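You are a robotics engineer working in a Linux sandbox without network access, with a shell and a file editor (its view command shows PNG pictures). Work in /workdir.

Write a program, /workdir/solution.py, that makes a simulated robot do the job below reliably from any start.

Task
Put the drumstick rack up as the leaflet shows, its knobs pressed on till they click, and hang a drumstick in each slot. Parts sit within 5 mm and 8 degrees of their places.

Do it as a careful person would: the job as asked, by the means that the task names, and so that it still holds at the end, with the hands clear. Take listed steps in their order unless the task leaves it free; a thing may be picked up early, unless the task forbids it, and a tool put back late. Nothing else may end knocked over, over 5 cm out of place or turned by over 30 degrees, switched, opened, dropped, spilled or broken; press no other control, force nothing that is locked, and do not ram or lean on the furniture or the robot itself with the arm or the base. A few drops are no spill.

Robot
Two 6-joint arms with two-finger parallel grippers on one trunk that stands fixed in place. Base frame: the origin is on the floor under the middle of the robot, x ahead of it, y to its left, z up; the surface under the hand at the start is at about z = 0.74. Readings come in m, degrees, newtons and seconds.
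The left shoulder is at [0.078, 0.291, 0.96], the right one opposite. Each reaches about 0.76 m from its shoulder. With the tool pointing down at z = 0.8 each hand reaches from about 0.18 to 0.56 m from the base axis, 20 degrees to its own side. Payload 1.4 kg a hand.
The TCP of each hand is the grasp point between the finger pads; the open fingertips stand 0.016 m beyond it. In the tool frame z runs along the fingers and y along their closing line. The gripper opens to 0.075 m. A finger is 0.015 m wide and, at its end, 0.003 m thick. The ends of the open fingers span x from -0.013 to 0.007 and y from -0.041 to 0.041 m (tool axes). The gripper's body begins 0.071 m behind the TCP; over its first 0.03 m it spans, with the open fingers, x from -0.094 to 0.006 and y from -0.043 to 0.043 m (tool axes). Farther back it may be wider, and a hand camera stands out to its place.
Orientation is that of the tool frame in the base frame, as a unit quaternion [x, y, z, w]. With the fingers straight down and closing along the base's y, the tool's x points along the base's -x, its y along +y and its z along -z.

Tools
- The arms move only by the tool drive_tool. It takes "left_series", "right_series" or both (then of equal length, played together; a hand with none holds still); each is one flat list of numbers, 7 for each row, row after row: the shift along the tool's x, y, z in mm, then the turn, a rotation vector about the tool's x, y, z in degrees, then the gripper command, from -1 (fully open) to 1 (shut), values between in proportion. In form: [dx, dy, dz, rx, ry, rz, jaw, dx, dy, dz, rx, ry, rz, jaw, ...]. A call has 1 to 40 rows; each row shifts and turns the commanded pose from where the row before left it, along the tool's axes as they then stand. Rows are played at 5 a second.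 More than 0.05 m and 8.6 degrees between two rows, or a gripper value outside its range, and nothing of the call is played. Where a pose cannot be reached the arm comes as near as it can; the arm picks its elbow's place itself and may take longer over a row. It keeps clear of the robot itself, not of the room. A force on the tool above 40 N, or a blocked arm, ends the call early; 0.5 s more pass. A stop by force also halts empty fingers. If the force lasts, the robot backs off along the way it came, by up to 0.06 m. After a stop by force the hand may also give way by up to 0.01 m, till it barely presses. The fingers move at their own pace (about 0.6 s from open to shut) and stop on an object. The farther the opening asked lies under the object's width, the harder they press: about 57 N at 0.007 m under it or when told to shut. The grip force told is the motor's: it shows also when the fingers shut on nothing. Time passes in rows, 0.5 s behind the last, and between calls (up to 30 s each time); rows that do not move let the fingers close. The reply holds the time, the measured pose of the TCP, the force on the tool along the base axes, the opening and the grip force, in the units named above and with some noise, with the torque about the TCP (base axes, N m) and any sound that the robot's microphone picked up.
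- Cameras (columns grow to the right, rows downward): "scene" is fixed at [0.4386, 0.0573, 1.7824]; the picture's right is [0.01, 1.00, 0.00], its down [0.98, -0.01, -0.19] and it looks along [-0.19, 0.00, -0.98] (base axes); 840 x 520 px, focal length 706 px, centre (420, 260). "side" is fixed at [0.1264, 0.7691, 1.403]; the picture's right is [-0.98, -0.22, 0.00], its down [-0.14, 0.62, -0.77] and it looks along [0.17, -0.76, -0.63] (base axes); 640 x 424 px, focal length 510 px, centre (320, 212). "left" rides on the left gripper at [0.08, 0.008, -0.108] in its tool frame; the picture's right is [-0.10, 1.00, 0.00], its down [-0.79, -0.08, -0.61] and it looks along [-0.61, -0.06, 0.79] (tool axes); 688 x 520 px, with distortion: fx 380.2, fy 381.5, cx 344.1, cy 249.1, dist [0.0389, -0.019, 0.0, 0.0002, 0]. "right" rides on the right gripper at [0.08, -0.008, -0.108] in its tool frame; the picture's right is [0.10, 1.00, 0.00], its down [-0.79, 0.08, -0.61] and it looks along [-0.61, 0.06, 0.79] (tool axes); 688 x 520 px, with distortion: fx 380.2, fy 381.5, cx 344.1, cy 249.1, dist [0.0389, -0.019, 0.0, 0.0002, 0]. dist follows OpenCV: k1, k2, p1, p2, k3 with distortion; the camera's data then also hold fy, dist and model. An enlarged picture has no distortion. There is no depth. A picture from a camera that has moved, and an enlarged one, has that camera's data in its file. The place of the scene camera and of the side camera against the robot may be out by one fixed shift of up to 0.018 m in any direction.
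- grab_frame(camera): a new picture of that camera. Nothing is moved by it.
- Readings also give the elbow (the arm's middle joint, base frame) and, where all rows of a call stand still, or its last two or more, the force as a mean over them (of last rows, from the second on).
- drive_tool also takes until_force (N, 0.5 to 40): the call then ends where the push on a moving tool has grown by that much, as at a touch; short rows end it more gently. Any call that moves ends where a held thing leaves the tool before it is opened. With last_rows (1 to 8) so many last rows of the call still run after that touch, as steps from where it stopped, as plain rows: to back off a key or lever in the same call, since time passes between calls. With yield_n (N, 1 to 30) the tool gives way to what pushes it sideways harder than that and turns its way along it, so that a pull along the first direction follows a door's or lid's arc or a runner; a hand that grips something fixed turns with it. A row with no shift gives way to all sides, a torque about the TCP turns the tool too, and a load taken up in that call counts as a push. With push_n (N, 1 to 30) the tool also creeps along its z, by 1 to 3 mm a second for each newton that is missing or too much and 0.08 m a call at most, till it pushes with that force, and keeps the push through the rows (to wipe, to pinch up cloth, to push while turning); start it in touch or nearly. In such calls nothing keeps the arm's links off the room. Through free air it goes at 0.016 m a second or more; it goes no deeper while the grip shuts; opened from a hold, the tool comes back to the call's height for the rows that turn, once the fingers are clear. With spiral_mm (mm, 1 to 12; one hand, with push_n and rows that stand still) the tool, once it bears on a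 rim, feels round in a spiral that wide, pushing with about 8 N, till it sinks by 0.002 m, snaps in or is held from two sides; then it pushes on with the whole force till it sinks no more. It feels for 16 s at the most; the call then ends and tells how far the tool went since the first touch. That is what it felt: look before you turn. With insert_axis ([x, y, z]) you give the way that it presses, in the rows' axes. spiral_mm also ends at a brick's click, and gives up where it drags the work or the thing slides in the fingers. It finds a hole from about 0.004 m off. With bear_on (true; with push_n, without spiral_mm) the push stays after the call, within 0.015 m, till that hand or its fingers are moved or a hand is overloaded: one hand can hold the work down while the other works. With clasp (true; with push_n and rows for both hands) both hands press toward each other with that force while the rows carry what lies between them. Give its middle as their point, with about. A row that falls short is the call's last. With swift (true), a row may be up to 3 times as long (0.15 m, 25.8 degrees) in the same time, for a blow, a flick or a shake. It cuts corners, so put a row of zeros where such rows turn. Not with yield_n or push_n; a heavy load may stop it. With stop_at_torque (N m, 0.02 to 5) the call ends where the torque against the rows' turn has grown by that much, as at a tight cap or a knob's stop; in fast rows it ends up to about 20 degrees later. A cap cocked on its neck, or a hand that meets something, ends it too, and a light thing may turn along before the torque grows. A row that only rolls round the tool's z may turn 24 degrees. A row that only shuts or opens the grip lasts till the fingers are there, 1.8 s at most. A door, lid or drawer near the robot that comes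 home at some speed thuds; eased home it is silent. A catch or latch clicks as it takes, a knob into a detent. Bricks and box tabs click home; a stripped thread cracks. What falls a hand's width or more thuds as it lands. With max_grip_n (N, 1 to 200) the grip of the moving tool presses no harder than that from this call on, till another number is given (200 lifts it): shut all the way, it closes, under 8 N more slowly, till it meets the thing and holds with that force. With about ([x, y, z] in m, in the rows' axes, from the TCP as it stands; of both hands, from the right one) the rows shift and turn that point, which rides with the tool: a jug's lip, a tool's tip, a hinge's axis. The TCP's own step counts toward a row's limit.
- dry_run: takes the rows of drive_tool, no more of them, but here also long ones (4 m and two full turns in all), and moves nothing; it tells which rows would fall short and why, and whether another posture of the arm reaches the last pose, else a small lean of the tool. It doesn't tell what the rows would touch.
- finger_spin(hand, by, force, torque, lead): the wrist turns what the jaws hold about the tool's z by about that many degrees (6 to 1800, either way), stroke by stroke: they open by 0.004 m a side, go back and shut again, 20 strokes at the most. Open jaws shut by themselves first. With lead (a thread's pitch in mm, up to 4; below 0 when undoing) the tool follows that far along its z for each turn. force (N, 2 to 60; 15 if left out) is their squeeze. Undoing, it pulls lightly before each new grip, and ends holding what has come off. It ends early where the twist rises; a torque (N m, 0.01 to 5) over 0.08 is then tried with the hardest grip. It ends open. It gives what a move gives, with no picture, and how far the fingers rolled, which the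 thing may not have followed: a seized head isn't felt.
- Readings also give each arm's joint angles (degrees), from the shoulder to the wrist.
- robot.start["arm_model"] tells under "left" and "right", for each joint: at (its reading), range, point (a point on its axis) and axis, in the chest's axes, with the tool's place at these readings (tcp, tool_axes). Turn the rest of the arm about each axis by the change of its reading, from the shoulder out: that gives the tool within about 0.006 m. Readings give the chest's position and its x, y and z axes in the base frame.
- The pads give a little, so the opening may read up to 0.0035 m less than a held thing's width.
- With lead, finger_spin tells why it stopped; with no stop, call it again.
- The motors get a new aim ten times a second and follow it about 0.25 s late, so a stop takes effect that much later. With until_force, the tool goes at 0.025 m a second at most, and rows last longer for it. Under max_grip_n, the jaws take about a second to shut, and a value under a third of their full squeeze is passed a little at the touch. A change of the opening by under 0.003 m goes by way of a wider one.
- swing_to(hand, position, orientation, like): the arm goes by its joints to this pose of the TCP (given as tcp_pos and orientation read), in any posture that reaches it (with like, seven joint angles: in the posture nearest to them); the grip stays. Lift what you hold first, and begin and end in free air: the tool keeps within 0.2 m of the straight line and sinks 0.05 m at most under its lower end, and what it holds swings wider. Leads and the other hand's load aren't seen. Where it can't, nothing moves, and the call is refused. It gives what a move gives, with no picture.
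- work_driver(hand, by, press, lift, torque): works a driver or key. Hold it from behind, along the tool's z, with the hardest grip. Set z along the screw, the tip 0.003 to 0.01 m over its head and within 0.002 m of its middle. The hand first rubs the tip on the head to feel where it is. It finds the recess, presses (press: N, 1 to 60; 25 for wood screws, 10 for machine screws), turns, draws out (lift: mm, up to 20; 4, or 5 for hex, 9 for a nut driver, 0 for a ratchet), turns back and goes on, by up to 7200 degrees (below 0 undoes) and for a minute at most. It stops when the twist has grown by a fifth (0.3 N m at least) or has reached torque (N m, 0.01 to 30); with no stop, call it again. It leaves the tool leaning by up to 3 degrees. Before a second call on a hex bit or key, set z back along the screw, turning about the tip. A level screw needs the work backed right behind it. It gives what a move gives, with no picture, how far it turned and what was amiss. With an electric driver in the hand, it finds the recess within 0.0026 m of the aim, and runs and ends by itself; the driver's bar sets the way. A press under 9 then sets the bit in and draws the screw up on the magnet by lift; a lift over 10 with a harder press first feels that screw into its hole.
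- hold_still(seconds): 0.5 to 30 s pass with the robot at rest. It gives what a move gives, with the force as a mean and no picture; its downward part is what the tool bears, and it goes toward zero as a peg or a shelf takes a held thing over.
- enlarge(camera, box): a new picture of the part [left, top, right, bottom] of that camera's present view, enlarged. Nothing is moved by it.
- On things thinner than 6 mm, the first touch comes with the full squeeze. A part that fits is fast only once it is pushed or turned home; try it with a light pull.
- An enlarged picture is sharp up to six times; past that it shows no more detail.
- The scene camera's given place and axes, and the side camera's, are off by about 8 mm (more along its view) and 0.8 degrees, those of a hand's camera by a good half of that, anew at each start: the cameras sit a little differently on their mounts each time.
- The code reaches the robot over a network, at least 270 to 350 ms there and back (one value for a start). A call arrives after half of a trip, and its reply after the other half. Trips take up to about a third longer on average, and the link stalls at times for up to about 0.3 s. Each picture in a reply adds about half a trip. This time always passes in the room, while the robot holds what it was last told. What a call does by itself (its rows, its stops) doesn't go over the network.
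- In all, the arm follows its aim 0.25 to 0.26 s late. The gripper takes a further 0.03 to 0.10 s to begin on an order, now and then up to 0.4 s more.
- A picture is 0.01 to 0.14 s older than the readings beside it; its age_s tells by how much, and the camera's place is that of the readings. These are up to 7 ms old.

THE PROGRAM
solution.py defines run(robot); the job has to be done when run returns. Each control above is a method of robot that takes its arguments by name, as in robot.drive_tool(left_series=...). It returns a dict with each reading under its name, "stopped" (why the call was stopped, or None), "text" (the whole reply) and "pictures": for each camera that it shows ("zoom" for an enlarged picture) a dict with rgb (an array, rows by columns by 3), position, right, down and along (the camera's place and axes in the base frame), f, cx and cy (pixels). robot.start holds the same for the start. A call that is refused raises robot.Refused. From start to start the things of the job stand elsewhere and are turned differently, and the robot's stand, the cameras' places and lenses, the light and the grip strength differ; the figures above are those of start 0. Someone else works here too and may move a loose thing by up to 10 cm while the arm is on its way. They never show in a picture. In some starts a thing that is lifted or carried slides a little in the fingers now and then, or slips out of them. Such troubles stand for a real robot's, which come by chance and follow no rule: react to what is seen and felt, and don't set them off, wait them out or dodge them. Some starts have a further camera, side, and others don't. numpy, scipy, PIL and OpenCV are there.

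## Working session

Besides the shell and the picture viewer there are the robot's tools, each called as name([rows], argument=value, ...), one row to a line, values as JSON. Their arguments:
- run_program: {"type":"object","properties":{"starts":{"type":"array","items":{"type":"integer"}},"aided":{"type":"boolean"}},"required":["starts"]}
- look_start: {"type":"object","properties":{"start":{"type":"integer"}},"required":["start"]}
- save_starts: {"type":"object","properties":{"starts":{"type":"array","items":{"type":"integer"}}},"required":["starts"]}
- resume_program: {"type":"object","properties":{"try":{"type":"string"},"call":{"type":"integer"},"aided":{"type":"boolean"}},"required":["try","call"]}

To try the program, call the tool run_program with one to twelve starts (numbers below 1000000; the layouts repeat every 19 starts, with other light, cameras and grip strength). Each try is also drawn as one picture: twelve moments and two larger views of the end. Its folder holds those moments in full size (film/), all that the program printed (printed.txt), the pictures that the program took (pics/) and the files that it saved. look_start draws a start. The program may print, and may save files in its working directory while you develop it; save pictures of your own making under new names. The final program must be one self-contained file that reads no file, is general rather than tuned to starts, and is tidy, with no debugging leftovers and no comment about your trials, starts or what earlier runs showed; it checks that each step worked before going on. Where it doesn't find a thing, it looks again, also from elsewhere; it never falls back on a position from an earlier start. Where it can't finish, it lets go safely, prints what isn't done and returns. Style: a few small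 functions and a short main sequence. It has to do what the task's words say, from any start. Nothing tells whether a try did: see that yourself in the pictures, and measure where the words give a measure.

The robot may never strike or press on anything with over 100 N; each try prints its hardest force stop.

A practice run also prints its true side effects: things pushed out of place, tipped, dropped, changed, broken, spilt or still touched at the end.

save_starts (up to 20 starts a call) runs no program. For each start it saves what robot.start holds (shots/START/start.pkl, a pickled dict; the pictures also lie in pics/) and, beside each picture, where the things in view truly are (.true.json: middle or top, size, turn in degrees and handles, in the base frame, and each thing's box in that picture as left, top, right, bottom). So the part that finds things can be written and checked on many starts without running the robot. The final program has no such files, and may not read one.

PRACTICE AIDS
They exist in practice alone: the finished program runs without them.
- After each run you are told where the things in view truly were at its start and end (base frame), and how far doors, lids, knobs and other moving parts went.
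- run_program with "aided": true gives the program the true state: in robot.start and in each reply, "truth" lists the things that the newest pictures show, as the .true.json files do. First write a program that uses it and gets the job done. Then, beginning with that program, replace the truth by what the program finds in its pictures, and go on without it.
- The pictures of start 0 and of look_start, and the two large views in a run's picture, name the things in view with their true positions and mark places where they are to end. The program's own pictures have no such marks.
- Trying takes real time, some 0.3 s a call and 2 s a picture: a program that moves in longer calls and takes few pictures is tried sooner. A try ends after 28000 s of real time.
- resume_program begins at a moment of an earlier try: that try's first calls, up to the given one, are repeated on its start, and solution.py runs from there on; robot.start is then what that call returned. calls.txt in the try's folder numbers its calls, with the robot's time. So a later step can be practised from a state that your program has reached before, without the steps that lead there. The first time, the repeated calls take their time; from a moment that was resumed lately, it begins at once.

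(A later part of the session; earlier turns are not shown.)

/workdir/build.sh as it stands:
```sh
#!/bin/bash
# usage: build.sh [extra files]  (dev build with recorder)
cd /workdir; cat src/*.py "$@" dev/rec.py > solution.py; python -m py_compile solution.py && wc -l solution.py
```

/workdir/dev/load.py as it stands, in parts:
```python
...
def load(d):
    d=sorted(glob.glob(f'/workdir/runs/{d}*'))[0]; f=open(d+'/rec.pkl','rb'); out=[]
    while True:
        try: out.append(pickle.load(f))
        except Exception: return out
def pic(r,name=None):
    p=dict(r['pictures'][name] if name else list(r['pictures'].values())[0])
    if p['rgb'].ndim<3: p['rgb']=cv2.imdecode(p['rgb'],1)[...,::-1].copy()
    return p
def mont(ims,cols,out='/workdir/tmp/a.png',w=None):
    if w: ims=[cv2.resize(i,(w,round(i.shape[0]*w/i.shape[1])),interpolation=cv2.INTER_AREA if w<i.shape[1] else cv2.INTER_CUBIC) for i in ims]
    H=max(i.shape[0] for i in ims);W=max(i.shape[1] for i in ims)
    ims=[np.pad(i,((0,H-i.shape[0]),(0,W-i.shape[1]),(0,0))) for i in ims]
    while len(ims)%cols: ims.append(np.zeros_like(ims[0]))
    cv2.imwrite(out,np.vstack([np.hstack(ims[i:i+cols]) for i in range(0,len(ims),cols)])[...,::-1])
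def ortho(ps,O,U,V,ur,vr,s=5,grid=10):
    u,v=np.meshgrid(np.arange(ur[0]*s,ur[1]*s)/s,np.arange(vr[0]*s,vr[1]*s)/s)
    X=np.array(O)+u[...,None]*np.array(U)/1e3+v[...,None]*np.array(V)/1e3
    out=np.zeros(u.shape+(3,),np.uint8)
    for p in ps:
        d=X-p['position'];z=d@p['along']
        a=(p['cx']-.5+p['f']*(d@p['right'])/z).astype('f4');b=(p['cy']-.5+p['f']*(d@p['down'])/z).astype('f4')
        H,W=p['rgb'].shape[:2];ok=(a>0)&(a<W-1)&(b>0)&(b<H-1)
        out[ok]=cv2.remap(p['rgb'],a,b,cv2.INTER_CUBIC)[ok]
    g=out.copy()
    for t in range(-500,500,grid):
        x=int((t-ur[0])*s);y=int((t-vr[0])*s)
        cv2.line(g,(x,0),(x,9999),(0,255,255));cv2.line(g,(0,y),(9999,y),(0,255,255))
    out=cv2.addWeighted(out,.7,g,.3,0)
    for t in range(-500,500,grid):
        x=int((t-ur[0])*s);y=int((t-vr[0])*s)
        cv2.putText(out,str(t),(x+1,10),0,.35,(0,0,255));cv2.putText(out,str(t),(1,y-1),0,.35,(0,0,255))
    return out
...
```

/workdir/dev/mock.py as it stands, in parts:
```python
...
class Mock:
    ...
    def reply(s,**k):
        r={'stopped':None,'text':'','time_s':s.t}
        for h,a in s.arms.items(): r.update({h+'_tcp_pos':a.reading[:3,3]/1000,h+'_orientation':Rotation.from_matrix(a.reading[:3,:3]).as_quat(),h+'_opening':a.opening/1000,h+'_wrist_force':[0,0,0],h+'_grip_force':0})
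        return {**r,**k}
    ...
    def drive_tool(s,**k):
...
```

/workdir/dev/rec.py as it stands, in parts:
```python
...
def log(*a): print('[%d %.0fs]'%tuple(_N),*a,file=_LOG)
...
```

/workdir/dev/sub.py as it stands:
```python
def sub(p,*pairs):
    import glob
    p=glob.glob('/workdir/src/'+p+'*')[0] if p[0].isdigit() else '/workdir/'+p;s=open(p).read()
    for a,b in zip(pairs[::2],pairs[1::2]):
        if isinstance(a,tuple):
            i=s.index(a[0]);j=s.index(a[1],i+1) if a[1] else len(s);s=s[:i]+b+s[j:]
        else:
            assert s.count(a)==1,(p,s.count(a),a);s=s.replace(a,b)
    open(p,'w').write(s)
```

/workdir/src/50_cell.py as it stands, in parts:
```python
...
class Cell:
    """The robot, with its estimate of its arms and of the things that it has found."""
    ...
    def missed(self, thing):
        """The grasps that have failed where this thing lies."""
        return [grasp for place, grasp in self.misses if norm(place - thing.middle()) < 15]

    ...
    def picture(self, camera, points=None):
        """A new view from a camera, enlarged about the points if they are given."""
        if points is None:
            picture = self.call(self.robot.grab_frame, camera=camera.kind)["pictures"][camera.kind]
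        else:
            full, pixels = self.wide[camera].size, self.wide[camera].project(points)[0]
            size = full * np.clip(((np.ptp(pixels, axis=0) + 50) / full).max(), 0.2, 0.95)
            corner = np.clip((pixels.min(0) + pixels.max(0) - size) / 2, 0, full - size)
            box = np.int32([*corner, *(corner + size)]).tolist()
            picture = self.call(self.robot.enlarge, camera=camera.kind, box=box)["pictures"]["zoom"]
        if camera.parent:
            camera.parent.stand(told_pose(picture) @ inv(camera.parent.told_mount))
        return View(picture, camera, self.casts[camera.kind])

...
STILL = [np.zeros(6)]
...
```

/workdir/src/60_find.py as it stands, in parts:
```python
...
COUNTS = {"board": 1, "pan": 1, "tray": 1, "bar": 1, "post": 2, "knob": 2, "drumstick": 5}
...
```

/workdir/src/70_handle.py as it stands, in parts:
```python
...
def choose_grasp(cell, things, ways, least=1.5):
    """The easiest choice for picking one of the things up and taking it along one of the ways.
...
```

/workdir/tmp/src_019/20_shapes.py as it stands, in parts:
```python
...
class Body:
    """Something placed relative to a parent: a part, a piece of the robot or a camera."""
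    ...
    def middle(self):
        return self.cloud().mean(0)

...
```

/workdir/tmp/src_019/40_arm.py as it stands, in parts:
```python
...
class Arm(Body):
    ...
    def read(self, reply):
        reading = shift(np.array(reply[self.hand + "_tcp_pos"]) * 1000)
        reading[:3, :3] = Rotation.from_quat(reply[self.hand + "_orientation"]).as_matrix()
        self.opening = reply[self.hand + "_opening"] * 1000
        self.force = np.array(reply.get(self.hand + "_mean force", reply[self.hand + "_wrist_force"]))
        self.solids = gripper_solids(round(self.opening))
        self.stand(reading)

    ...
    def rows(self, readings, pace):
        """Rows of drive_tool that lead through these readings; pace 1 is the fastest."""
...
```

```bash
cd /workdir; cat > tmp/e1.py <<'EOF'
import sys;sys.path.insert(0,'dev')
from sub import sub
sub('70','''    """Moves a thing to where it is easily picked up for these ways; tells whether that was possible."""
    cell.things.remove(thing)
''','''    """Moves a thing to where it is easily picked up for these ways; tells whether that was possible.

    When that has failed twice, any new place will do as a step on the way.
    """
    anywhere = len(cell.missed(thing)) > 1
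    cell.things.remove(thing)
''',"if choice.arm and choose_grasp(cell, [Body(thing.kind, place)], ways, 4).arm:","if choice.arm and (anywhere or choose_grasp(cell, [Body(thing.kind, place)], ways, 4).arm):")
EOF
python tmp/e1.py; cat > dev/drop.py <<'EOF'

_drive=Cell.drive;_pick=pick;_D={}
def pick(cell,arm,thing,grasp):
    if not _D:
        _D['rng']=r=np.random.default_rng(int(abs(cell.robot.start['left_tcp_pos'][0])*1e6+cell.robot.start['pictures']['scene']['f']*100))
        _D['kinds']=list(r.choice(['post','bar','knob','drumstick'],2,replace=False,p=[.3,.2,.3,.2]));_D['n']=None
        _D['skip']={k:int(r.integers(COUNTS[k])) for k in _D['kinds']};log('DROPPLAN',_D['skip'])
    _D['n']=None
    if thing.kind in _D['skip']:
        _D['skip'][thing.kind]-=1
        if _D['skip'][thing.kind]==-1: _D['n']=int(_D['rng'].integers(4,30))+(16 if grasp.hang else 0)
    _pick(cell,arm,thing,grasp)
def _dr(c,arm,rows,**o):
    moving=sum(bool(r.any()) for r in rows)
    if arm.load and _D.get('n') and moving:
        if moving<_D['n']: _D['n']-=moving
        else:
            n,_D['n']=_D['n'],None;_drive(c,arm,rows[:n],**o);log('DROPPED',arm.load.kind,arm.load.middle(),arm.load.axis);print('drop test',arm.load.kind)
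            c.robot.drive_tool(**{arm.hand+'_series':[v for j in (1-2*min(arm.opening+12,75)/75,)*3+(1,)*3 for v in (0,0,0,0,0,0,j)]});rows=STILL;o={}
    return _drive(c,arm,rows,**o)
Cell.drive=_dr
EOF
./build.sh dev/drop.py
```

```text
1923 solution.py
```

run_program(starts=[133,134,135,136,137,139,141,142,144,145], aided=true)

```text
start 133: the program ran to its end; ended at 1167 s after 288 calls; force stops 0; side effects: none; picture: runs/020_start133/film.png
truly, at the start (base frame, m): rack post middle [0.42, -0.211, 0.77], turned -90.0 degrees; rack post middle [0.42, -0.276, 0.77], turned -90.0 degrees; slotted bar middle [0.275, 0.02, 0.766], turned -90.0 degrees; chicken drumstick middle [0.273, 0.349, 0.775], turned 3.0 degrees; chicken drumstick middle [0.324, 0.311, 0.775], turned 176.0 degrees; chicken drumstick middle [0.372, 0.349, 0.775], turned 2.0 degrees; chicken drumstick middle [0.415, 0.311, 0.775], turned -175.0 degrees; chicken drumstick middle [0.468, 0.349, 0.775], turned -2.0 degrees; post knob middle [0.333, -0.11, 0.764], turned 165.0 degrees; post knob middle [0.254, -0.278, 0.764], turned -41.0 degrees; long yellow board middle [0.37, 0.04, 0.755], turned -90.0 degrees; steel chicken tray middle [0.37, 0.33, 0.761], turned -90.0 degrees; drip pan middle [0.42, 0.02, 0.771], turned -90.0 degrees; drumstick rack leaflet middle [0.624, 0.029, 0.873], turned -91.0 degrees
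truly, at the end (base frame, m): rack post middle [0.42, 0.17, 0.838], turned -20.0 degrees; rack post middle [0.542, -0.133, 0.811], turned -72.0 degrees; slotted bar middle [0.275, 0.02, 0.766], turned -90.0 degrees; chicken drumstick middle [0.273, 0.349, 0.775], turned 3.0 degrees; chicken drumstick middle [0.324, 0.311, 0.775], turned 176.0 degrees; chicken drumstick middle [0.372, 0.349, 0.775], turned 2.0 degrees; chicken drumstick middle [0.415, 0.311, 0.775], turned -175.0 degrees; chicken drumstick middle [0.468, 0.349, 0.775], turned -2.0 degrees; post knob middle [0.333, -0.11, 0.764], turned 165.0 degrees; post knob middle [0.254, -0.278, 0.764], turned -41.0 degrees; steel chicken tray middle [0.37, 0.33, 0.761], turned -90.0 degrees
drop test post
Setback: the post slipped out of the fingers
Setback: no loose post is to be seen
Setback: no loose post is to be seen
Setback: no loose post is to be seen
Setback: no loose post is to be seen
Setback: no loose post is to be seen
Setback: no loose post is to be seen
Setback: no loose post is to be seen
Setback: no loose post is to be seen
Setback: no loose post is to be seen
Setback: no loose post is to be seen
Not done: the right post
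Not done: the bar
Not done: the left knob
Not done: the right knob
Not done: the drumstick 1 from the right
Not done: the drumstick 2 from the right
Not done: the drumstick 3 from the right
Not done: the drumstick 4 from the right
Not done: the drumstick 5 from the right

start 134: the program ran to its end; ended at 1407 s after 315 calls; force stops 0; side effects: none; picture: runs/020_start134/film.png
truly, at the start (base frame, m): rack post middle [0.37, -0.161, 0.77], turned -90.0 degrees; rack post middle [0.37, -0.226, 0.77], turned -90.0 degrees; slotted bar middle [0.225, 0.07, 0.766], turned -90.0 degrees; chicken drumstick middle [0.223, 0.399, 0.775], turned 3.0 degrees; chicken drumstick middle [0.274, 0.361, 0.775], turned 176.0 degrees; chicken drumstick middle [0.322, 0.399, 0.775], turned 2.0 degrees; chicken drumstick middle [0.365, 0.361, 0.775], turned -175.0 degrees; chicken drumstick middle [0.418, 0.399, 0.775], turned -2.0 degrees; post knob middle [0.245, -0.303, 0.764], turned -76.0 degrees; post knob middle [0.18, -0.207, 0.764], turned -122.0 degrees; steel chicken tray middle [0.32, 0.38, 0.761], turned -90.0 degrees; drip pan middle [0.37, 0.07, 0.771], turned -90.0 degrees; long yellow board middle [0.32, 0.09, 0.755], turned -90.0 degrees; drumstick rack leaflet middle [0.57, 0.09, 0.873], turned -90.0 degrees
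truly, at the end (base frame, m): rack post middle [0.37, 0.22, 0.838], turned 1.0 degrees; rack post middle [0.265, -0.104, 0.76], turned 0.0 degrees; slotted bar middle [0.225, 0.07, 0.766], turned -90.0 degrees; chicken drumstick middle [0.223, 0.399, 0.775], turned 3.0 degrees; chicken drumstick middle [0.274, 0.361, 0.775], turned 176.0 degrees; chicken drumstick middle [0.322, 0.399, 0.775], turned 2.0 degrees; chicken drumstick middle [0.365, 0.361, 0.775], turned -175.0 degrees; chicken drumstick middle [0.418, 0.399, 0.775], turned -2.0 degrees; post knob middle [0.245, -0.303, 0.764], turned -76.0 degrees; post knob middle [0.18, -0.207, 0.764], turned -122.0 degrees; steel chicken tray middle [0.32, 0.38, 0.761], turned -90.0 degrees; long yellow board middle [0.32, 0.09, 0.755], turned -90.0 degrees
drop test post
Setback: the post slipped out of the fingers
Setback: something is in the hand's way
Setback: no post can be reached
Setback: no post can be reached
Setback: no post can be reached
Setback: no post can be reached
Setback: no post can be reached
Setback: no post can be reached
Setback: no post can be reached
Setback: no post can be reached
Not done: the right post
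Not done: the bar
Not done: the left knob
Not done: the right knob
Not done: the drumstick 1 from the right
Not done: the drumstick 2 from the right
Not done: the drumstick 3 from the right
Not done: the drumstick 4 from the right
Not done: the drumstick 5 from the right

start 135: the program ran to its end; ended at 1918 s after 589 calls; force stops 0; side effects: none; picture: runs/020_start135/film.png
truly, at the start (base frame, m): rack post middle [0.42, -0.11, 0.77], turned -90.0 degrees; rack post middle [0.42, -0.175, 0.77], turned -90.0 degrees; slotted bar middle [0.275, 0.12, 0.766], turned -90.0 degrees; chicken drumstick middle [0.273, 0.449, 0.775], turned 3.0 degrees; chicken drumstick middle [0.324, 0.411, 0.775], turned 176.0 degrees; chicken drumstick middle [0.372, 0.449, 0.775], turned 2.0 degrees; chicken drumstick middle [0.414, 0.411, 0.775], turned -175.0 degrees; chicken drumstick middle [0.468, 0.449, 0.775], turned -2.0 degrees; post knob middle [0.239, -0.223, 0.764], turned -97.0 degrees; post knob middle [0.224, -0.123, 0.764], turned -103.0 degrees; long yellow board middle [0.37, 0.14, 0.755], turned -90.0 degrees; drip pan middle [0.42, 0.12, 0.771], turned -90.0 degrees; steel chicken tray middle [0.37, 0.43, 0.761], turned -90.0 degrees; drumstick rack leaflet middle [0.62, 0.14, 0.873], turned -90.0 degrees
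truly, at the end (base frame, m): rack post middle [0.42, -0.03, 0.838], turned -16.0 degrees; rack post middle [0.42, 0.27, 0.838], turned 1.0 degrees; slotted bar middle [0.421, 0.12, 0.902], turned -90.0 degrees; chicken drumstick middle [0.422, 0.067, 0.859], turned -91.0 degrees; chicken drumstick middle [0.422, 0.014, 0.859], turned 89.0 degrees; chicken drumstick middle [0.422, 0.12, 0.859], turned -91.0 degrees; chicken drumstick middle [0.422, 0.173, 0.859], turned 90.0 degrees; chicken drumstick middle [0.39, 0.351, 0.777], turned 28.0 degrees; post knob middle [0.42, 0.27, 0.917], turned -37.0 degrees; post knob middle [0.42, -0.03, 0.917], turned -4.0 degrees; steel chicken tray middle [0.37, 0.43, 0.761], turned -90.0 degrees; long yellow board middle [0.37, 0.14, 0.755], turned -90.0 degrees; drip pan middle [0.42, 0.12, 0.771], turned -90.0 degrees
Setback: the bar slipped out of the fingers
drop test knob
Setback: the knob slipped out of the fingers
Setback: no knob can be reached
drop test drumstick
Setback: the drumstick slipped out of the fingers
Setback: the drumstick slipped out of the fingers
Setback: no drumstick can be reached
Setback: no drumstick can be reached
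Setback: no drumstick can be reached
Setback: no drumstick can be reached
Setback: no drumstick can be reached
Setback: no drumstick can be reached
Setback: no drumstick can be reached
Setback: no drumstick can be reached
Setback: no drumstick can be reached
Not done: the drumstick 5 from the right

start 136: the program ran to its end; ended at 1670 s after 550 calls; force stops 0; side effects: none; picture: runs/020_start136/film.png
truly, at the start (base frame, m): rack post middle [0.42, -0.211, 0.77], turned -90.0 degrees; rack post middle [0.42, -0.276, 0.77], turned -90.0 degrees; slotted bar middle [0.275, 0.02, 0.766], turned -90.0 degrees; chicken drumstick middle [0.273, 0.349, 0.775], turned 3.0 degrees; chicken drumstick middle [0.324, 0.311, 0.775], turned 176.0 degrees; chicken drumstick middle [0.372, 0.349, 0.775], turned 2.0 degrees; chicken drumstick middle [0.415, 0.311, 0.775], turned -175.0 degrees; chicken drumstick middle [0.468, 0.349, 0.775], turned -2.0 degrees; post knob middle [0.293, -0.242, 0.764], turned -153.0 degrees; post knob middle [0.479, -0.341, 0.764], turned 128.0 degrees; steel chicken tray middle [0.37, 0.33, 0.761], turned -90.0 degrees; long yellow board middle [0.37, 0.04, 0.755], turned -90.0 degrees; drip pan middle [0.42, 0.02, 0.771], turned -90.0 degrees; drumstick rack leaflet middle [0.62, 0.04, 0.873], turned -90.0 degrees
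truly, at the end (base frame, m): rack post middle [0.42, -0.131, 0.838], turned -20.0 degrees; rack post middle [0.42, 0.169, 0.838], turned 2.0 degrees; slotted bar middle [0.421, 0.019, 0.902], turned -90.0 degrees; chicken drumstick middle [0.421, -0.034, 0.859], turned 91.0 degrees; chicken drumstick middle [0.422, -0.087, 0.859], turned 90.0 degrees; chicken drumstick middle [0.421, 0.019, 0.859], turned 90.0 degrees; chicken drumstick middle [0.422, 0.072, 0.859], turned 91.0 degrees; chicken drumstick middle [0.392, 0.234, 0.776], turned 56.0 degrees; post knob middle [0.421, 0.169, 0.917], turned -158.0 degrees; post knob middle [0.421, -0.131, 0.917], turned -166.0 degrees; steel chicken tray middle [0.37, 0.33, 0.761], turned -90.0 degrees
Setback: something is in the hand's way
drop test knob
Setback: the knob slipped out of the fingers
drop test drumstick
Setback: the drumstick slipped out of the fingers
Setback: no drumstick can be reached
Setback: no drumstick can be reached
Setback: no drumstick can be reached
Setback: no drumstick can be reached
Setback: no drumstick can be reached
Setback: no drumstick can be reached
Setback: no drumstick can be reached
Setback: no drumstick can be reached
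Setback: no drumstick can be reached
Not done: the drumstick 5 from the right

start 137: the program ran to its end; ended at 1238 s after 467 calls; force stops 0; side effects: none; picture: runs/020_start137/film.png
truly, at the start (base frame, m): rack post middle [0.42, -0.211, 0.77], turned -90.0 degrees; rack post middle [0.42, -0.276, 0.77], turned -90.0 degrees; slotted bar middle [0.275, 0.02, 0.766], turned -90.0 degrees; chicken drumstick middle [0.273, 0.349, 0.775], turned 3.0 degrees; chicken drumstick middle [0.324, 0.311, 0.775], turned 176.0 degrees; chicken drumstick middle [0.372, 0.349, 0.775], turned 2.0 degrees; chicken drumstick middle [0.415, 0.311, 0.775], turned -175.0 degrees; chicken drumstick middle [0.468, 0.349, 0.775], turned -2.0 degrees; post knob middle [0.438, -0.309, 0.764], turned 13.0 degrees; post knob middle [0.244, -0.337, 0.764], turned -24.0 degrees; drip pan middle [0.42, 0.02, 0.771], turned -90.0 degrees; long yellow board middle [0.37, 0.04, 0.755], turned -90.0 degrees; steel chicken tray middle [0.37, 0.33, 0.761], turned -90.0 degrees; drumstick rack leaflet middle [0.625, 0.025, 0.873], turned -89.0 degrees
truly, at the end (base frame, m): rack post middle [0.42, -0.129, 0.838], turned -18.0 degrees; rack post middle [0.42, 0.17, 0.838], turned -4.0 degrees; slotted bar middle [0.421, 0.021, 0.902], turned -90.0 degrees; chicken drumstick middle [0.422, -0.034, 0.859], turned 91.0 degrees; chicken drumstick middle [0.422, -0.086, 0.859], turned 90.0 degrees; chicken drumstick middle [0.422, 0.02, 0.859], turned 91.0 degrees; chicken drumstick middle [0.423, 0.073, 0.859], turned 90.0 degrees; chicken drumstick middle [0.422, 0.126, 0.859], turned 90.0 degrees; post knob middle [0.421, 0.171, 0.917], turned -46.0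 degrees; post knob middle [0.421, -0.129, 0.917], turned -21.0 degrees; steel chicken tray middle [0.37, 0.33, 0.761], turned -90.0 degrees
drop test knob
Setback: the knob slipped out of the fingers
drop test drumstick
Setback: the drumstick slipped out of the fingers

start 139: the program ran to its end; ended at 1281 s after 486 calls; force stops 0; side effects: none; picture: runs/020_start139/film.png
truly, at the start (base frame, m): rack post middle [0.37, -0.16, 0.77], turned -90.0 degrees; rack post middle [0.37, -0.225, 0.77], turned -90.0 degrees; slotted bar middle [0.225, 0.07, 0.766], turned -90.0 degrees; chicken drumstick middle [0.223, 0.399, 0.775], turned 3.0 degrees; chicken drumstick middle [0.274, 0.361, 0.775], turned 176.0 degrees; chicken drumstick middle [0.322, 0.399, 0.775], turned 2.0 degrees; chicken drumstick middle [0.364, 0.361, 0.775], turned -175.0 degrees; chicken drumstick middle [0.418, 0.399, 0.775], turned -2.0 degrees; post knob middle [0.43, -0.291, 0.764], turned 46.0 degrees; post knob middle [0.371, -0.306, 0.764], turned -175.0 degrees; drip pan middle [0.37, 0.07, 0.771], turned -90.0 degrees; long yellow board middle [0.32, 0.09, 0.755], turned -90.0 degrees; drumstick rack leaflet middle [0.57, 0.09, 0.873], turned -90.0 degrees; steel chicken tray middle [0.32, 0.38, 0.761], turned -90.0 degrees
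truly, at the end (base frame, m): rack post middle [0.37, 0.22, 0.838], turned -4.0 degrees; rack post middle [0.371, -0.08, 0.838], turned -68.0 degrees; slotted bar middle [0.37, 0.07, 0.902], turned -90.0 degrees; chicken drumstick middle [0.37, 0.017, 0.859], turned 91.0 degrees; chicken drumstick middle [0.37, -0.036, 0.859], turned 91.0 degrees; chicken drumstick middle [0.37, 0.071, 0.859], turned 90.0 degrees; chicken drumstick middle [0.372, 0.123, 0.859], turned 91.0 degrees; chicken drumstick middle [0.37, 0.177, 0.859], turned 90.0 degrees; post knob middle [0.371, -0.08, 0.917], turned -94.0 degrees; post knob middle [0.37, 0.22, 0.917], turned 126.0 degrees; steel chicken tray middle [0.32, 0.38, 0.761], turned -90.0 degrees; long yellow board middle [0.32, 0.09, 0.755], turned -90.0 degrees
drop test post
Setback: the post slipped out of the fingers
drop test bar
Setback: the bar slipped out of the fingers

start 141: the program ran to its end; ended at 1256 s after 268 calls; force stops 0; side effects: none; picture: runs/020_start141/film.png
truly, at the start (base frame, m): rack post middle [0.37, -0.16, 0.77], turned -90.0 degrees; rack post middle [0.37, -0.225, 0.77], turned -90.0 degrees; slotted bar middle [0.225, 0.07, 0.766], turned -90.0 degrees; chicken drumstick middle [0.223, 0.399, 0.775], turned 3.0 degrees; chicken drumstick middle [0.274, 0.361, 0.775], turned 176.0 degrees; chicken drumstick middle [0.322, 0.399, 0.775], turned 2.0 degrees; chicken drumstick middle [0.364, 0.361, 0.775], turned -175.0 degrees; chicken drumstick middle [0.418, 0.399, 0.775], turned -2.0 degrees; post knob middle [0.21, -0.317, 0.764], turned -146.0 degrees; post knob middle [0.282, 0.029, 0.764], turned 8.0 degrees; long yellow board middle [0.32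, 0.09, 0.755], turned -90.0 degrees; drip pan middle [0.37, 0.07, 0.771], turned -90.0 degrees; steel chicken tray middle [0.32, 0.38, 0.761], turned -90.0 degrees; drumstick rack leaflet middle [0.578, 0.048, 0.873], turned -91.0 degrees
truly, at the end (base frame, m): rack post middle [0.37, 0.22, 0.838], turned -3.0 degrees; rack post middle [0.48, -0.05, 0.746], turned 1.0 degrees; slotted bar middle [0.225, 0.07, 0.766], turned -90.0 degrees; chicken drumstick middle [0.223, 0.399, 0.775], turned 3.0 degrees; chicken drumstick middle [0.274, 0.361, 0.775], turned 176.0 degrees; chicken drumstick middle [0.322, 0.399, 0.775], turned 2.0 degrees; chicken drumstick middle [0.364, 0.361, 0.775], turned -175.0 degrees; chicken drumstick middle [0.418, 0.399, 0.775], turned -2.0 degrees; post knob middle [0.21, -0.317, 0.764], turned -146.0 degrees; post knob middle [0.282, 0.029, 0.764], turned 8.0 degrees; steel chicken tray middle [0.32, 0.38, 0.761], turned -90.0 degrees; long yellow board middle [0.32, 0.09, 0.755], turned -90.0 degrees
drop test post
Setback: the post slipped out of the fingers
Setback: no loose post is to be seen
Setback: no post can be reached
Setback: no post can be reached
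Setback: no post can be reached
Setback: no post can be reached
Setback: no loose post is to be seen
Setback: no post can be reached
Setback: no loose post is to be seen
Setback: no loose post is to be seen
Not done: the right post
Not done: the bar
Not done: the left knob
Not done: the right knob
Not done: the drumstick 1 from the right
Not done: the drumstick 2 from the right
Not done: the drumstick 3 from the right
Not done: the drumstick 4 from the right
Not done: the drumstick 5 from the right

start 142: the program ran to its end; ended at 1779 s after 549 calls; force stops 0; side effects: none; picture: runs/020_start142/film.png
truly, at the start (base frame, m): rack post middle [0.42, -0.21, 0.77], turned -90.0 degrees; rack post middle [0.42, -0.275, 0.77], turned -90.0 degrees; slotted bar middle [0.275, 0.02, 0.766], turned -90.0 degrees; chicken drumstick middle [0.273, 0.349, 0.775], turned 3.0 degrees; chicken drumstick middle [0.324, 0.311, 0.775], turned 176.0 degrees; chicken drumstick middle [0.372, 0.349, 0.775], turned 2.0 degrees; chicken drumstick middle [0.414, 0.311, 0.775], turned -175.0 degrees; chicken drumstick middle [0.468, 0.349, 0.775], turned -2.0 degrees; post knob middle [0.266, -0.223, 0.764], turned 41.0 degrees; post knob middle [0.316, -0.371, 0.764], turned 71.0 degrees; steel chicken tray middle [0.37, 0.33, 0.761], turned -90.0 degrees; long yellow board middle [0.37, 0.04, 0.755], turned -90.0 degrees; drip pan middle [0.42, 0.02, 0.771], turned -90.0 degrees; drumstick rack leaflet middle [0.62, 0.04, 0.873], turned -90.0 degrees
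truly, at the end (base frame, m): rack post middle [0.42, -0.13, 0.838], turned -33.0 degrees; rack post middle [0.42, 0.17, 0.838], turned -1.0 degrees; slotted bar middle [0.42, 0.02, 0.902], turned -90.0 degrees; chicken drumstick middle [0.42, -0.033, 0.859], turned 90.0 degrees; chicken drumstick middle [0.419, -0.086, 0.859], turned 90.0 degrees; chicken drumstick middle [0.418, 0.019, 0.859], turned 91.0 degrees; chicken drumstick middle [0.223, 0.15, 0.769], turned -47.0 degrees; chicken drumstick middle [0.419, 0.074, 0.859], turned 91.0 degrees; post knob middle [0.42, 0.17, 0.917], turned 81.0 degrees; post knob middle [0.42, -0.13, 0.917], turned 161.0 degrees; steel chicken tray middle [0.37, 0.33, 0.761], turned -90.0 degrees
drop test knob
Setback: the knob slipped out of the fingers
drop test drumstick
Setback: the drumstick slipped out of the fingers
Setback: something is in the hand's way
Setback: something is in the hand's way
Setback: no drumstick can be reached
Setback: no drumstick can be reached
Setback: no drumstick can be reached
Setback: no drumstick can be reached
Setback: no drumstick can be reached
Setback: no drumstick can be reached
Setback: no drumstick can be reached
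Setback: no drumstick can be reached
Not done: the drumstick 5 from the right

start 144: the program ran to its end; ended at 1186 s after 460 calls; force stops 0; side effects: none; picture: runs/020_start144/film.png
truly, at the start (base frame, m): rack post middle [0.42, -0.111, 0.77], turned -90.0 degrees; rack post middle [0.42, -0.176, 0.77], turned -90.0 degrees; slotted bar middle [0.275, 0.12, 0.766], turned -90.0 degrees; chicken drumstick middle [0.273, 0.449, 0.775], turned 3.0 degrees; chicken drumstick middle [0.324, 0.411, 0.775], turned 176.0 degrees; chicken drumstick middle [0.372, 0.449, 0.775], turned 2.0 degrees; chicken drumstick middle [0.415, 0.411, 0.775], turned -175.0 degrees; chicken drumstick middle [0.468, 0.449, 0.775], turned -2.0 degrees; post knob middle [0.472, -0.227, 0.764], turned 55.0 degrees; post knob middle [0.393, -0.277, 0.764], turned -36.0 degrees; steel chicken tray middle [0.37, 0.43, 0.761], turned -90.0 degrees; long yellow board middle [0.37, 0.14, 0.755], turned -90.0 degrees; drip pan middle [0.42, 0.12, 0.771], turned -90.0 degrees
truly, at the end (base frame, m): rack post middle [0.42, -0.03, 0.838], turned -10.0 degrees; rack post middle [0.42, 0.269, 0.838], turned -6.0 degrees; slotted bar middle [0.421, 0.119, 0.902], turned -90.0 degrees; chicken drumstick middle [0.421, 0.014, 0.859], turned -92.0 degrees; chicken drumstick middle [0.422, 0.172, 0.859], turned 90.0 degrees; chicken drumstick middle [0.422, 0.119, 0.859], turned 91.0 degrees; chicken drumstick middle [0.422, 0.227, 0.859], turned 92.0 degrees; chicken drumstick middle [0.422, 0.067, 0.859], turned 92.0 degrees; post knob middle [0.42, -0.031, 0.917], turned 44.0 degrees; post knob middle [0.42, 0.269, 0.917], turned 159.0 degrees; steel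 chicken tray middle [0.37, 0.43, 0.761], turned -90.0 degrees; long yellow board middle [0.37, 0.14, 0.755], turned -90.0 degrees; drip pan middle [0.42, 0.12, 0.771], turned -90.0 degrees
Setback: the post slipped out of the fingers
drop test knob
Setback: the knob slipped out of the fingers

start 145: the program ran to its end; ended at 1643 s after 420 calls; force stops 0; side effects: none; picture: runs/020_start145/film.png
truly, at the start (base frame, m): rack post middle [0.42, -0.16, 0.77], turned -90.0 degrees; rack post middle [0.42, -0.225, 0.77], turned -90.0 degrees; slotted bar middle [0.275, 0.07, 0.766], turned -90.0 degrees; chicken drumstick middle [0.273, 0.399, 0.775], turned 3.0 degrees; chicken drumstick middle [0.324, 0.361, 0.775], turned 176.0 degrees; chicken drumstick middle [0.372, 0.399, 0.775], turned 2.0 degrees; chicken drumstick middle [0.414, 0.361, 0.775], turned -175.0 degrees; chicken drumstick middle [0.468, 0.399, 0.775], turned -2.0 degrees; post knob middle [0.314, -0.324, 0.764], turned -20.0 degrees; post knob middle [0.449, -0.259, 0.764], turned 4.0 degrees; long yellow board middle [0.37, 0.09, 0.755], turned -90.0 degrees; drip pan middle [0.42, 0.07, 0.771], turned -90.0 degrees; steel chicken tray middle [0.37, 0.38, 0.761], turned -90.0 degrees; drumstick rack leaflet middle [0.629, 0.055, 0.873], turned -89.0 degrees
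truly, at the end (base frame, m): rack post middle [0.42, 0.22, 0.838], turned -45.0 degrees; rack post middle [0.527, 0.166, 0.746], turned -180.0 degrees; slotted bar middle [0.275, 0.07, 0.766], turned -90.0 degrees; chicken drumstick middle [0.273, 0.399, 0.775], turned 3.0 degrees; chicken drumstick middle [0.324, 0.361, 0.775], turned 176.0 degrees; chicken drumstick middle [0.372, 0.399, 0.775], turned 2.0 degrees; chicken drumstick middle [0.414, 0.361, 0.775], turned -175.0 degrees; chicken drumstick middle [0.468, 0.399, 0.775], turned -2.0 degrees; post knob middle [0.314, -0.324, 0.764], turned -20.0 degrees; post knob middle [0.449, -0.259, 0.764], turned 4.0 degrees; steel chicken tray middle [0.37, 0.38, 0.761], turned -90.0 degrees
drop test post
Setback: the post slipped out of the fingers
Setback: something is in the hand's way
Setback: something is in the hand's way
Setback: the post cannot be brought to its place in this grip
Setback: something is in the hand's way
Setback: no loose post is to be seen
Setback: no loose post is to be seen
Setback: no loose post is to be seen
Setback: no loose post is to be seen
Setback: no loose post is to be seen
Setback: no loose post is to be seen
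Setback: no loose post is to be seen
Setback: no loose post is to be seen
Setback: no loose post is to be seen
Setback: no loose post is to be seen
Not done: the right post
Not done: the bar
Not done: the left knob
Not done: the right knob
Not done: the drumstick 1 from the right
Not done: the drumstick 2 from the right
Not done: the drumstick 3 from the right
Not done: the drumstick 4 from the right
Not done: the drumstick 5 from the right
```

```bash
cd /workdir; cat > tmp/sl.py <<'EOF'
import sys,glob;sys.path.insert(0,'/workdir/dev')
from load import *
import re
for f in sorted(glob.glob('/workdir/runs/0[12]*/log.txt')):
    T=open(f).read()
    if 'left the tool' not in T: continue
    run=f.split('/')[-2];R=load(run)
    for n in map(int,re.findall(r'\[(\d+) \d+s\] +reply.*left the tool',T)):
        g=[(int(a),b) for a,b in re.findall(r'\[(\d+) \d+s\] opening (\S+)',T) if int(a)<n]
        if not g: continue
        g=g[-1];a=[e for e in R if e[1]==g[0] and e[0]=='drive_tool'][0];b=[e for e in R if e[1]==n and e[0]=='drive_tool'][0];h='left' if 'left_series' in b[2] else 'right'
        print(run,n,'width',g[1],'dt %.1f'%(b[3]['time_s']-a[3]['time_s']),'moved',(np.array(b[3][h+'_tcp_pos'])-a[3][h+'_tcp_pos']).round(3)*1000,b[3]['stopped'][:18],'of',len(b[2][h+'_series'])//7,b[3].get('heard'))
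EOF
python tmp/sl.py; grep -h -A0 DROPPED runs/020*/log.txt | cut -c1-100
```

```text
011_start4 65 width 11.1 dt 2.5 moved [-0.  0. 43.] stopped in row 7 ( of 7 None
012_start16 66 width 10.9 dt 7.0 moved [68. 32. 88.] stopped in row 10  of 40 None
015_start19 243 width 25.7 dt 4.2 moved [ -0.   1. 128.] stopped in row 17  of 20 None
015_start19 331 width 25.7 dt 4.1 moved [ -1.   1. 125.] stopped in row 17  of 20 None
016_start102 260 width 26.1 dt 4.1 moved [  2.  -5. 127.] stopped in row 17  of 20 None
016_start102 317 width 25.7 dt 4.0 moved [  3.  -4. 123.] stopped in row 16  of 20 None
016_start102 400 width 25.7 dt 4.0 moved [  2.  -4. 118.] stopped in row 16  of 20 None
016_start106 150 width 20.1 dt 7.8 moved [120.  46. 199.] stopped in row 17  of 29 None
016_start25 247 width 25.9 dt 3.5 moved [ 0.  3. 98.] stopped in row 14  of 20 None
016_start25 284 width 25.6 dt 3.7 moved [ -0.   3. 111.] stopped in row 15  of 20 None
018_start112 284 width 25.7 dt 4.3 moved [  1.   6. 108.] stopped in row 18  of 18 None
018_start112 343 width 25.7 dt 2.5 moved [ 1. -2. 56.] stopped in row 9 ( of 15 None
019_start120 34 width 10.9 dt 2.4 moved [-0.  0. 42.] stopped in row 7 ( of 7 None
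019_start120 335 width 25.8 dt 4.0 moved [  1.   4. 114.] stopped in row 15  of 15 None
020_start135 109 width 47.1 dt 3.3 moved [ 0. -1. 44.] stopped in row 8 ( of 8 None
020_start135 469 width 25.6 dt 5.1 moved [  2.   2. 113.] stopped in row 21  of 22 None
020_start142 423 width 25.8 dt 91.0 moved [-272. -170.    3.] stopped in row 2 ( of 7 None
020_start142 443 width 25.8 dt 183.1 moved [-274. -176.    5.] stopped in row 2 ( of 6 None
[41 114s] DROPPED post [ 541.68 -139.82  905.35] [0.69 0.04 0.72]
--
[75 208s] DROPPED post [ 372.1  -221.35  814.08] [1.   0.01 0.06]
--
[169 444s] DROPPED knob [354.1  -28.42 941.27] [-0.19  0.11  0.97]
--
[371 1045s] DROPPED drumstick [367.7  415.69 870.82] [ 0.01 -0.32  0.95]
--
[185 456s] DROPPED knob [ 302.47 -243.08  854.73] [-0.06  0.06  1.  ]
--
[428 1030s] DROPPED drumstick [346.67 263.75 859.13] [ 0.29 -0.27  0.92]
--
[170 483s] DROPPED knob [404.15 168.61 947.8 ] [-0.05 -0.03  1.  ]
--
[378 996s] DROPPED drumstick [382.57 228.13 854.88] [0.01 0.26 0.97]
--
[78 199s] DROPPED post [ 371.78 -220.96  816.11] [ 1.   -0.    0.08]
--
[164 460s] DROPPED bar [ 334.     90.15 1028.18] [-0.17 -0.07  0.98]
--
[76 202s] DROPPED post [ 454.09 -145.7   918.47] [ 0.62 -0.05  0.78]
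--
[188 472s] DROPPED knob [ 315.96 -370.99  791.87] [ 0. -0.  1.]
--
[361 885s] DROPPED drumstick [345.35 124.9  870.88] [0.06 0.03 1.  ]
--
[190 531s] DROPPED knob [268.42 155.6  808.26] [ 0.   -0.01  1.  ]
--
[39 112s] DROPPED post [516.11  87.05 909.26] [0.35 0.11 0.93]
```

```bash
cd /workdir; cat > tmp/last.py <<'EOF'
import sys;sys.path.insert(0,'/workdir/dev')
from load import *
ims=[]
for run,x,y in [('133',542,-133),('134',265,-104),('135',390,351),('136',392,234),('141',480,-50),('142',223,150),('145',527,166)]:
    R=load('020_start'+run);e=[e for e in R if e[0]=='grab_frame' and e[2]['camera']=='scene'][-1];p=pic(e[3])
    d=np.array([x,y,770])/1e3-p['position'];z=d@p['along'];u,v=int(p['cx']+p['f']*(d@p['right'])/z),int(p['cy']+p['f']*(d@p['down'])/z)
    im=np.pad(p['rgb'],((100,100),(100,100),(0,0)))[v:v+200,u:u+200].copy();cv2.putText(im,run,(2,14),0,.5,(255,0,255));ims.append(im)
mont(ims,4,w=390)
EOF
python tmp/last.py
```

```text
(no output)
```

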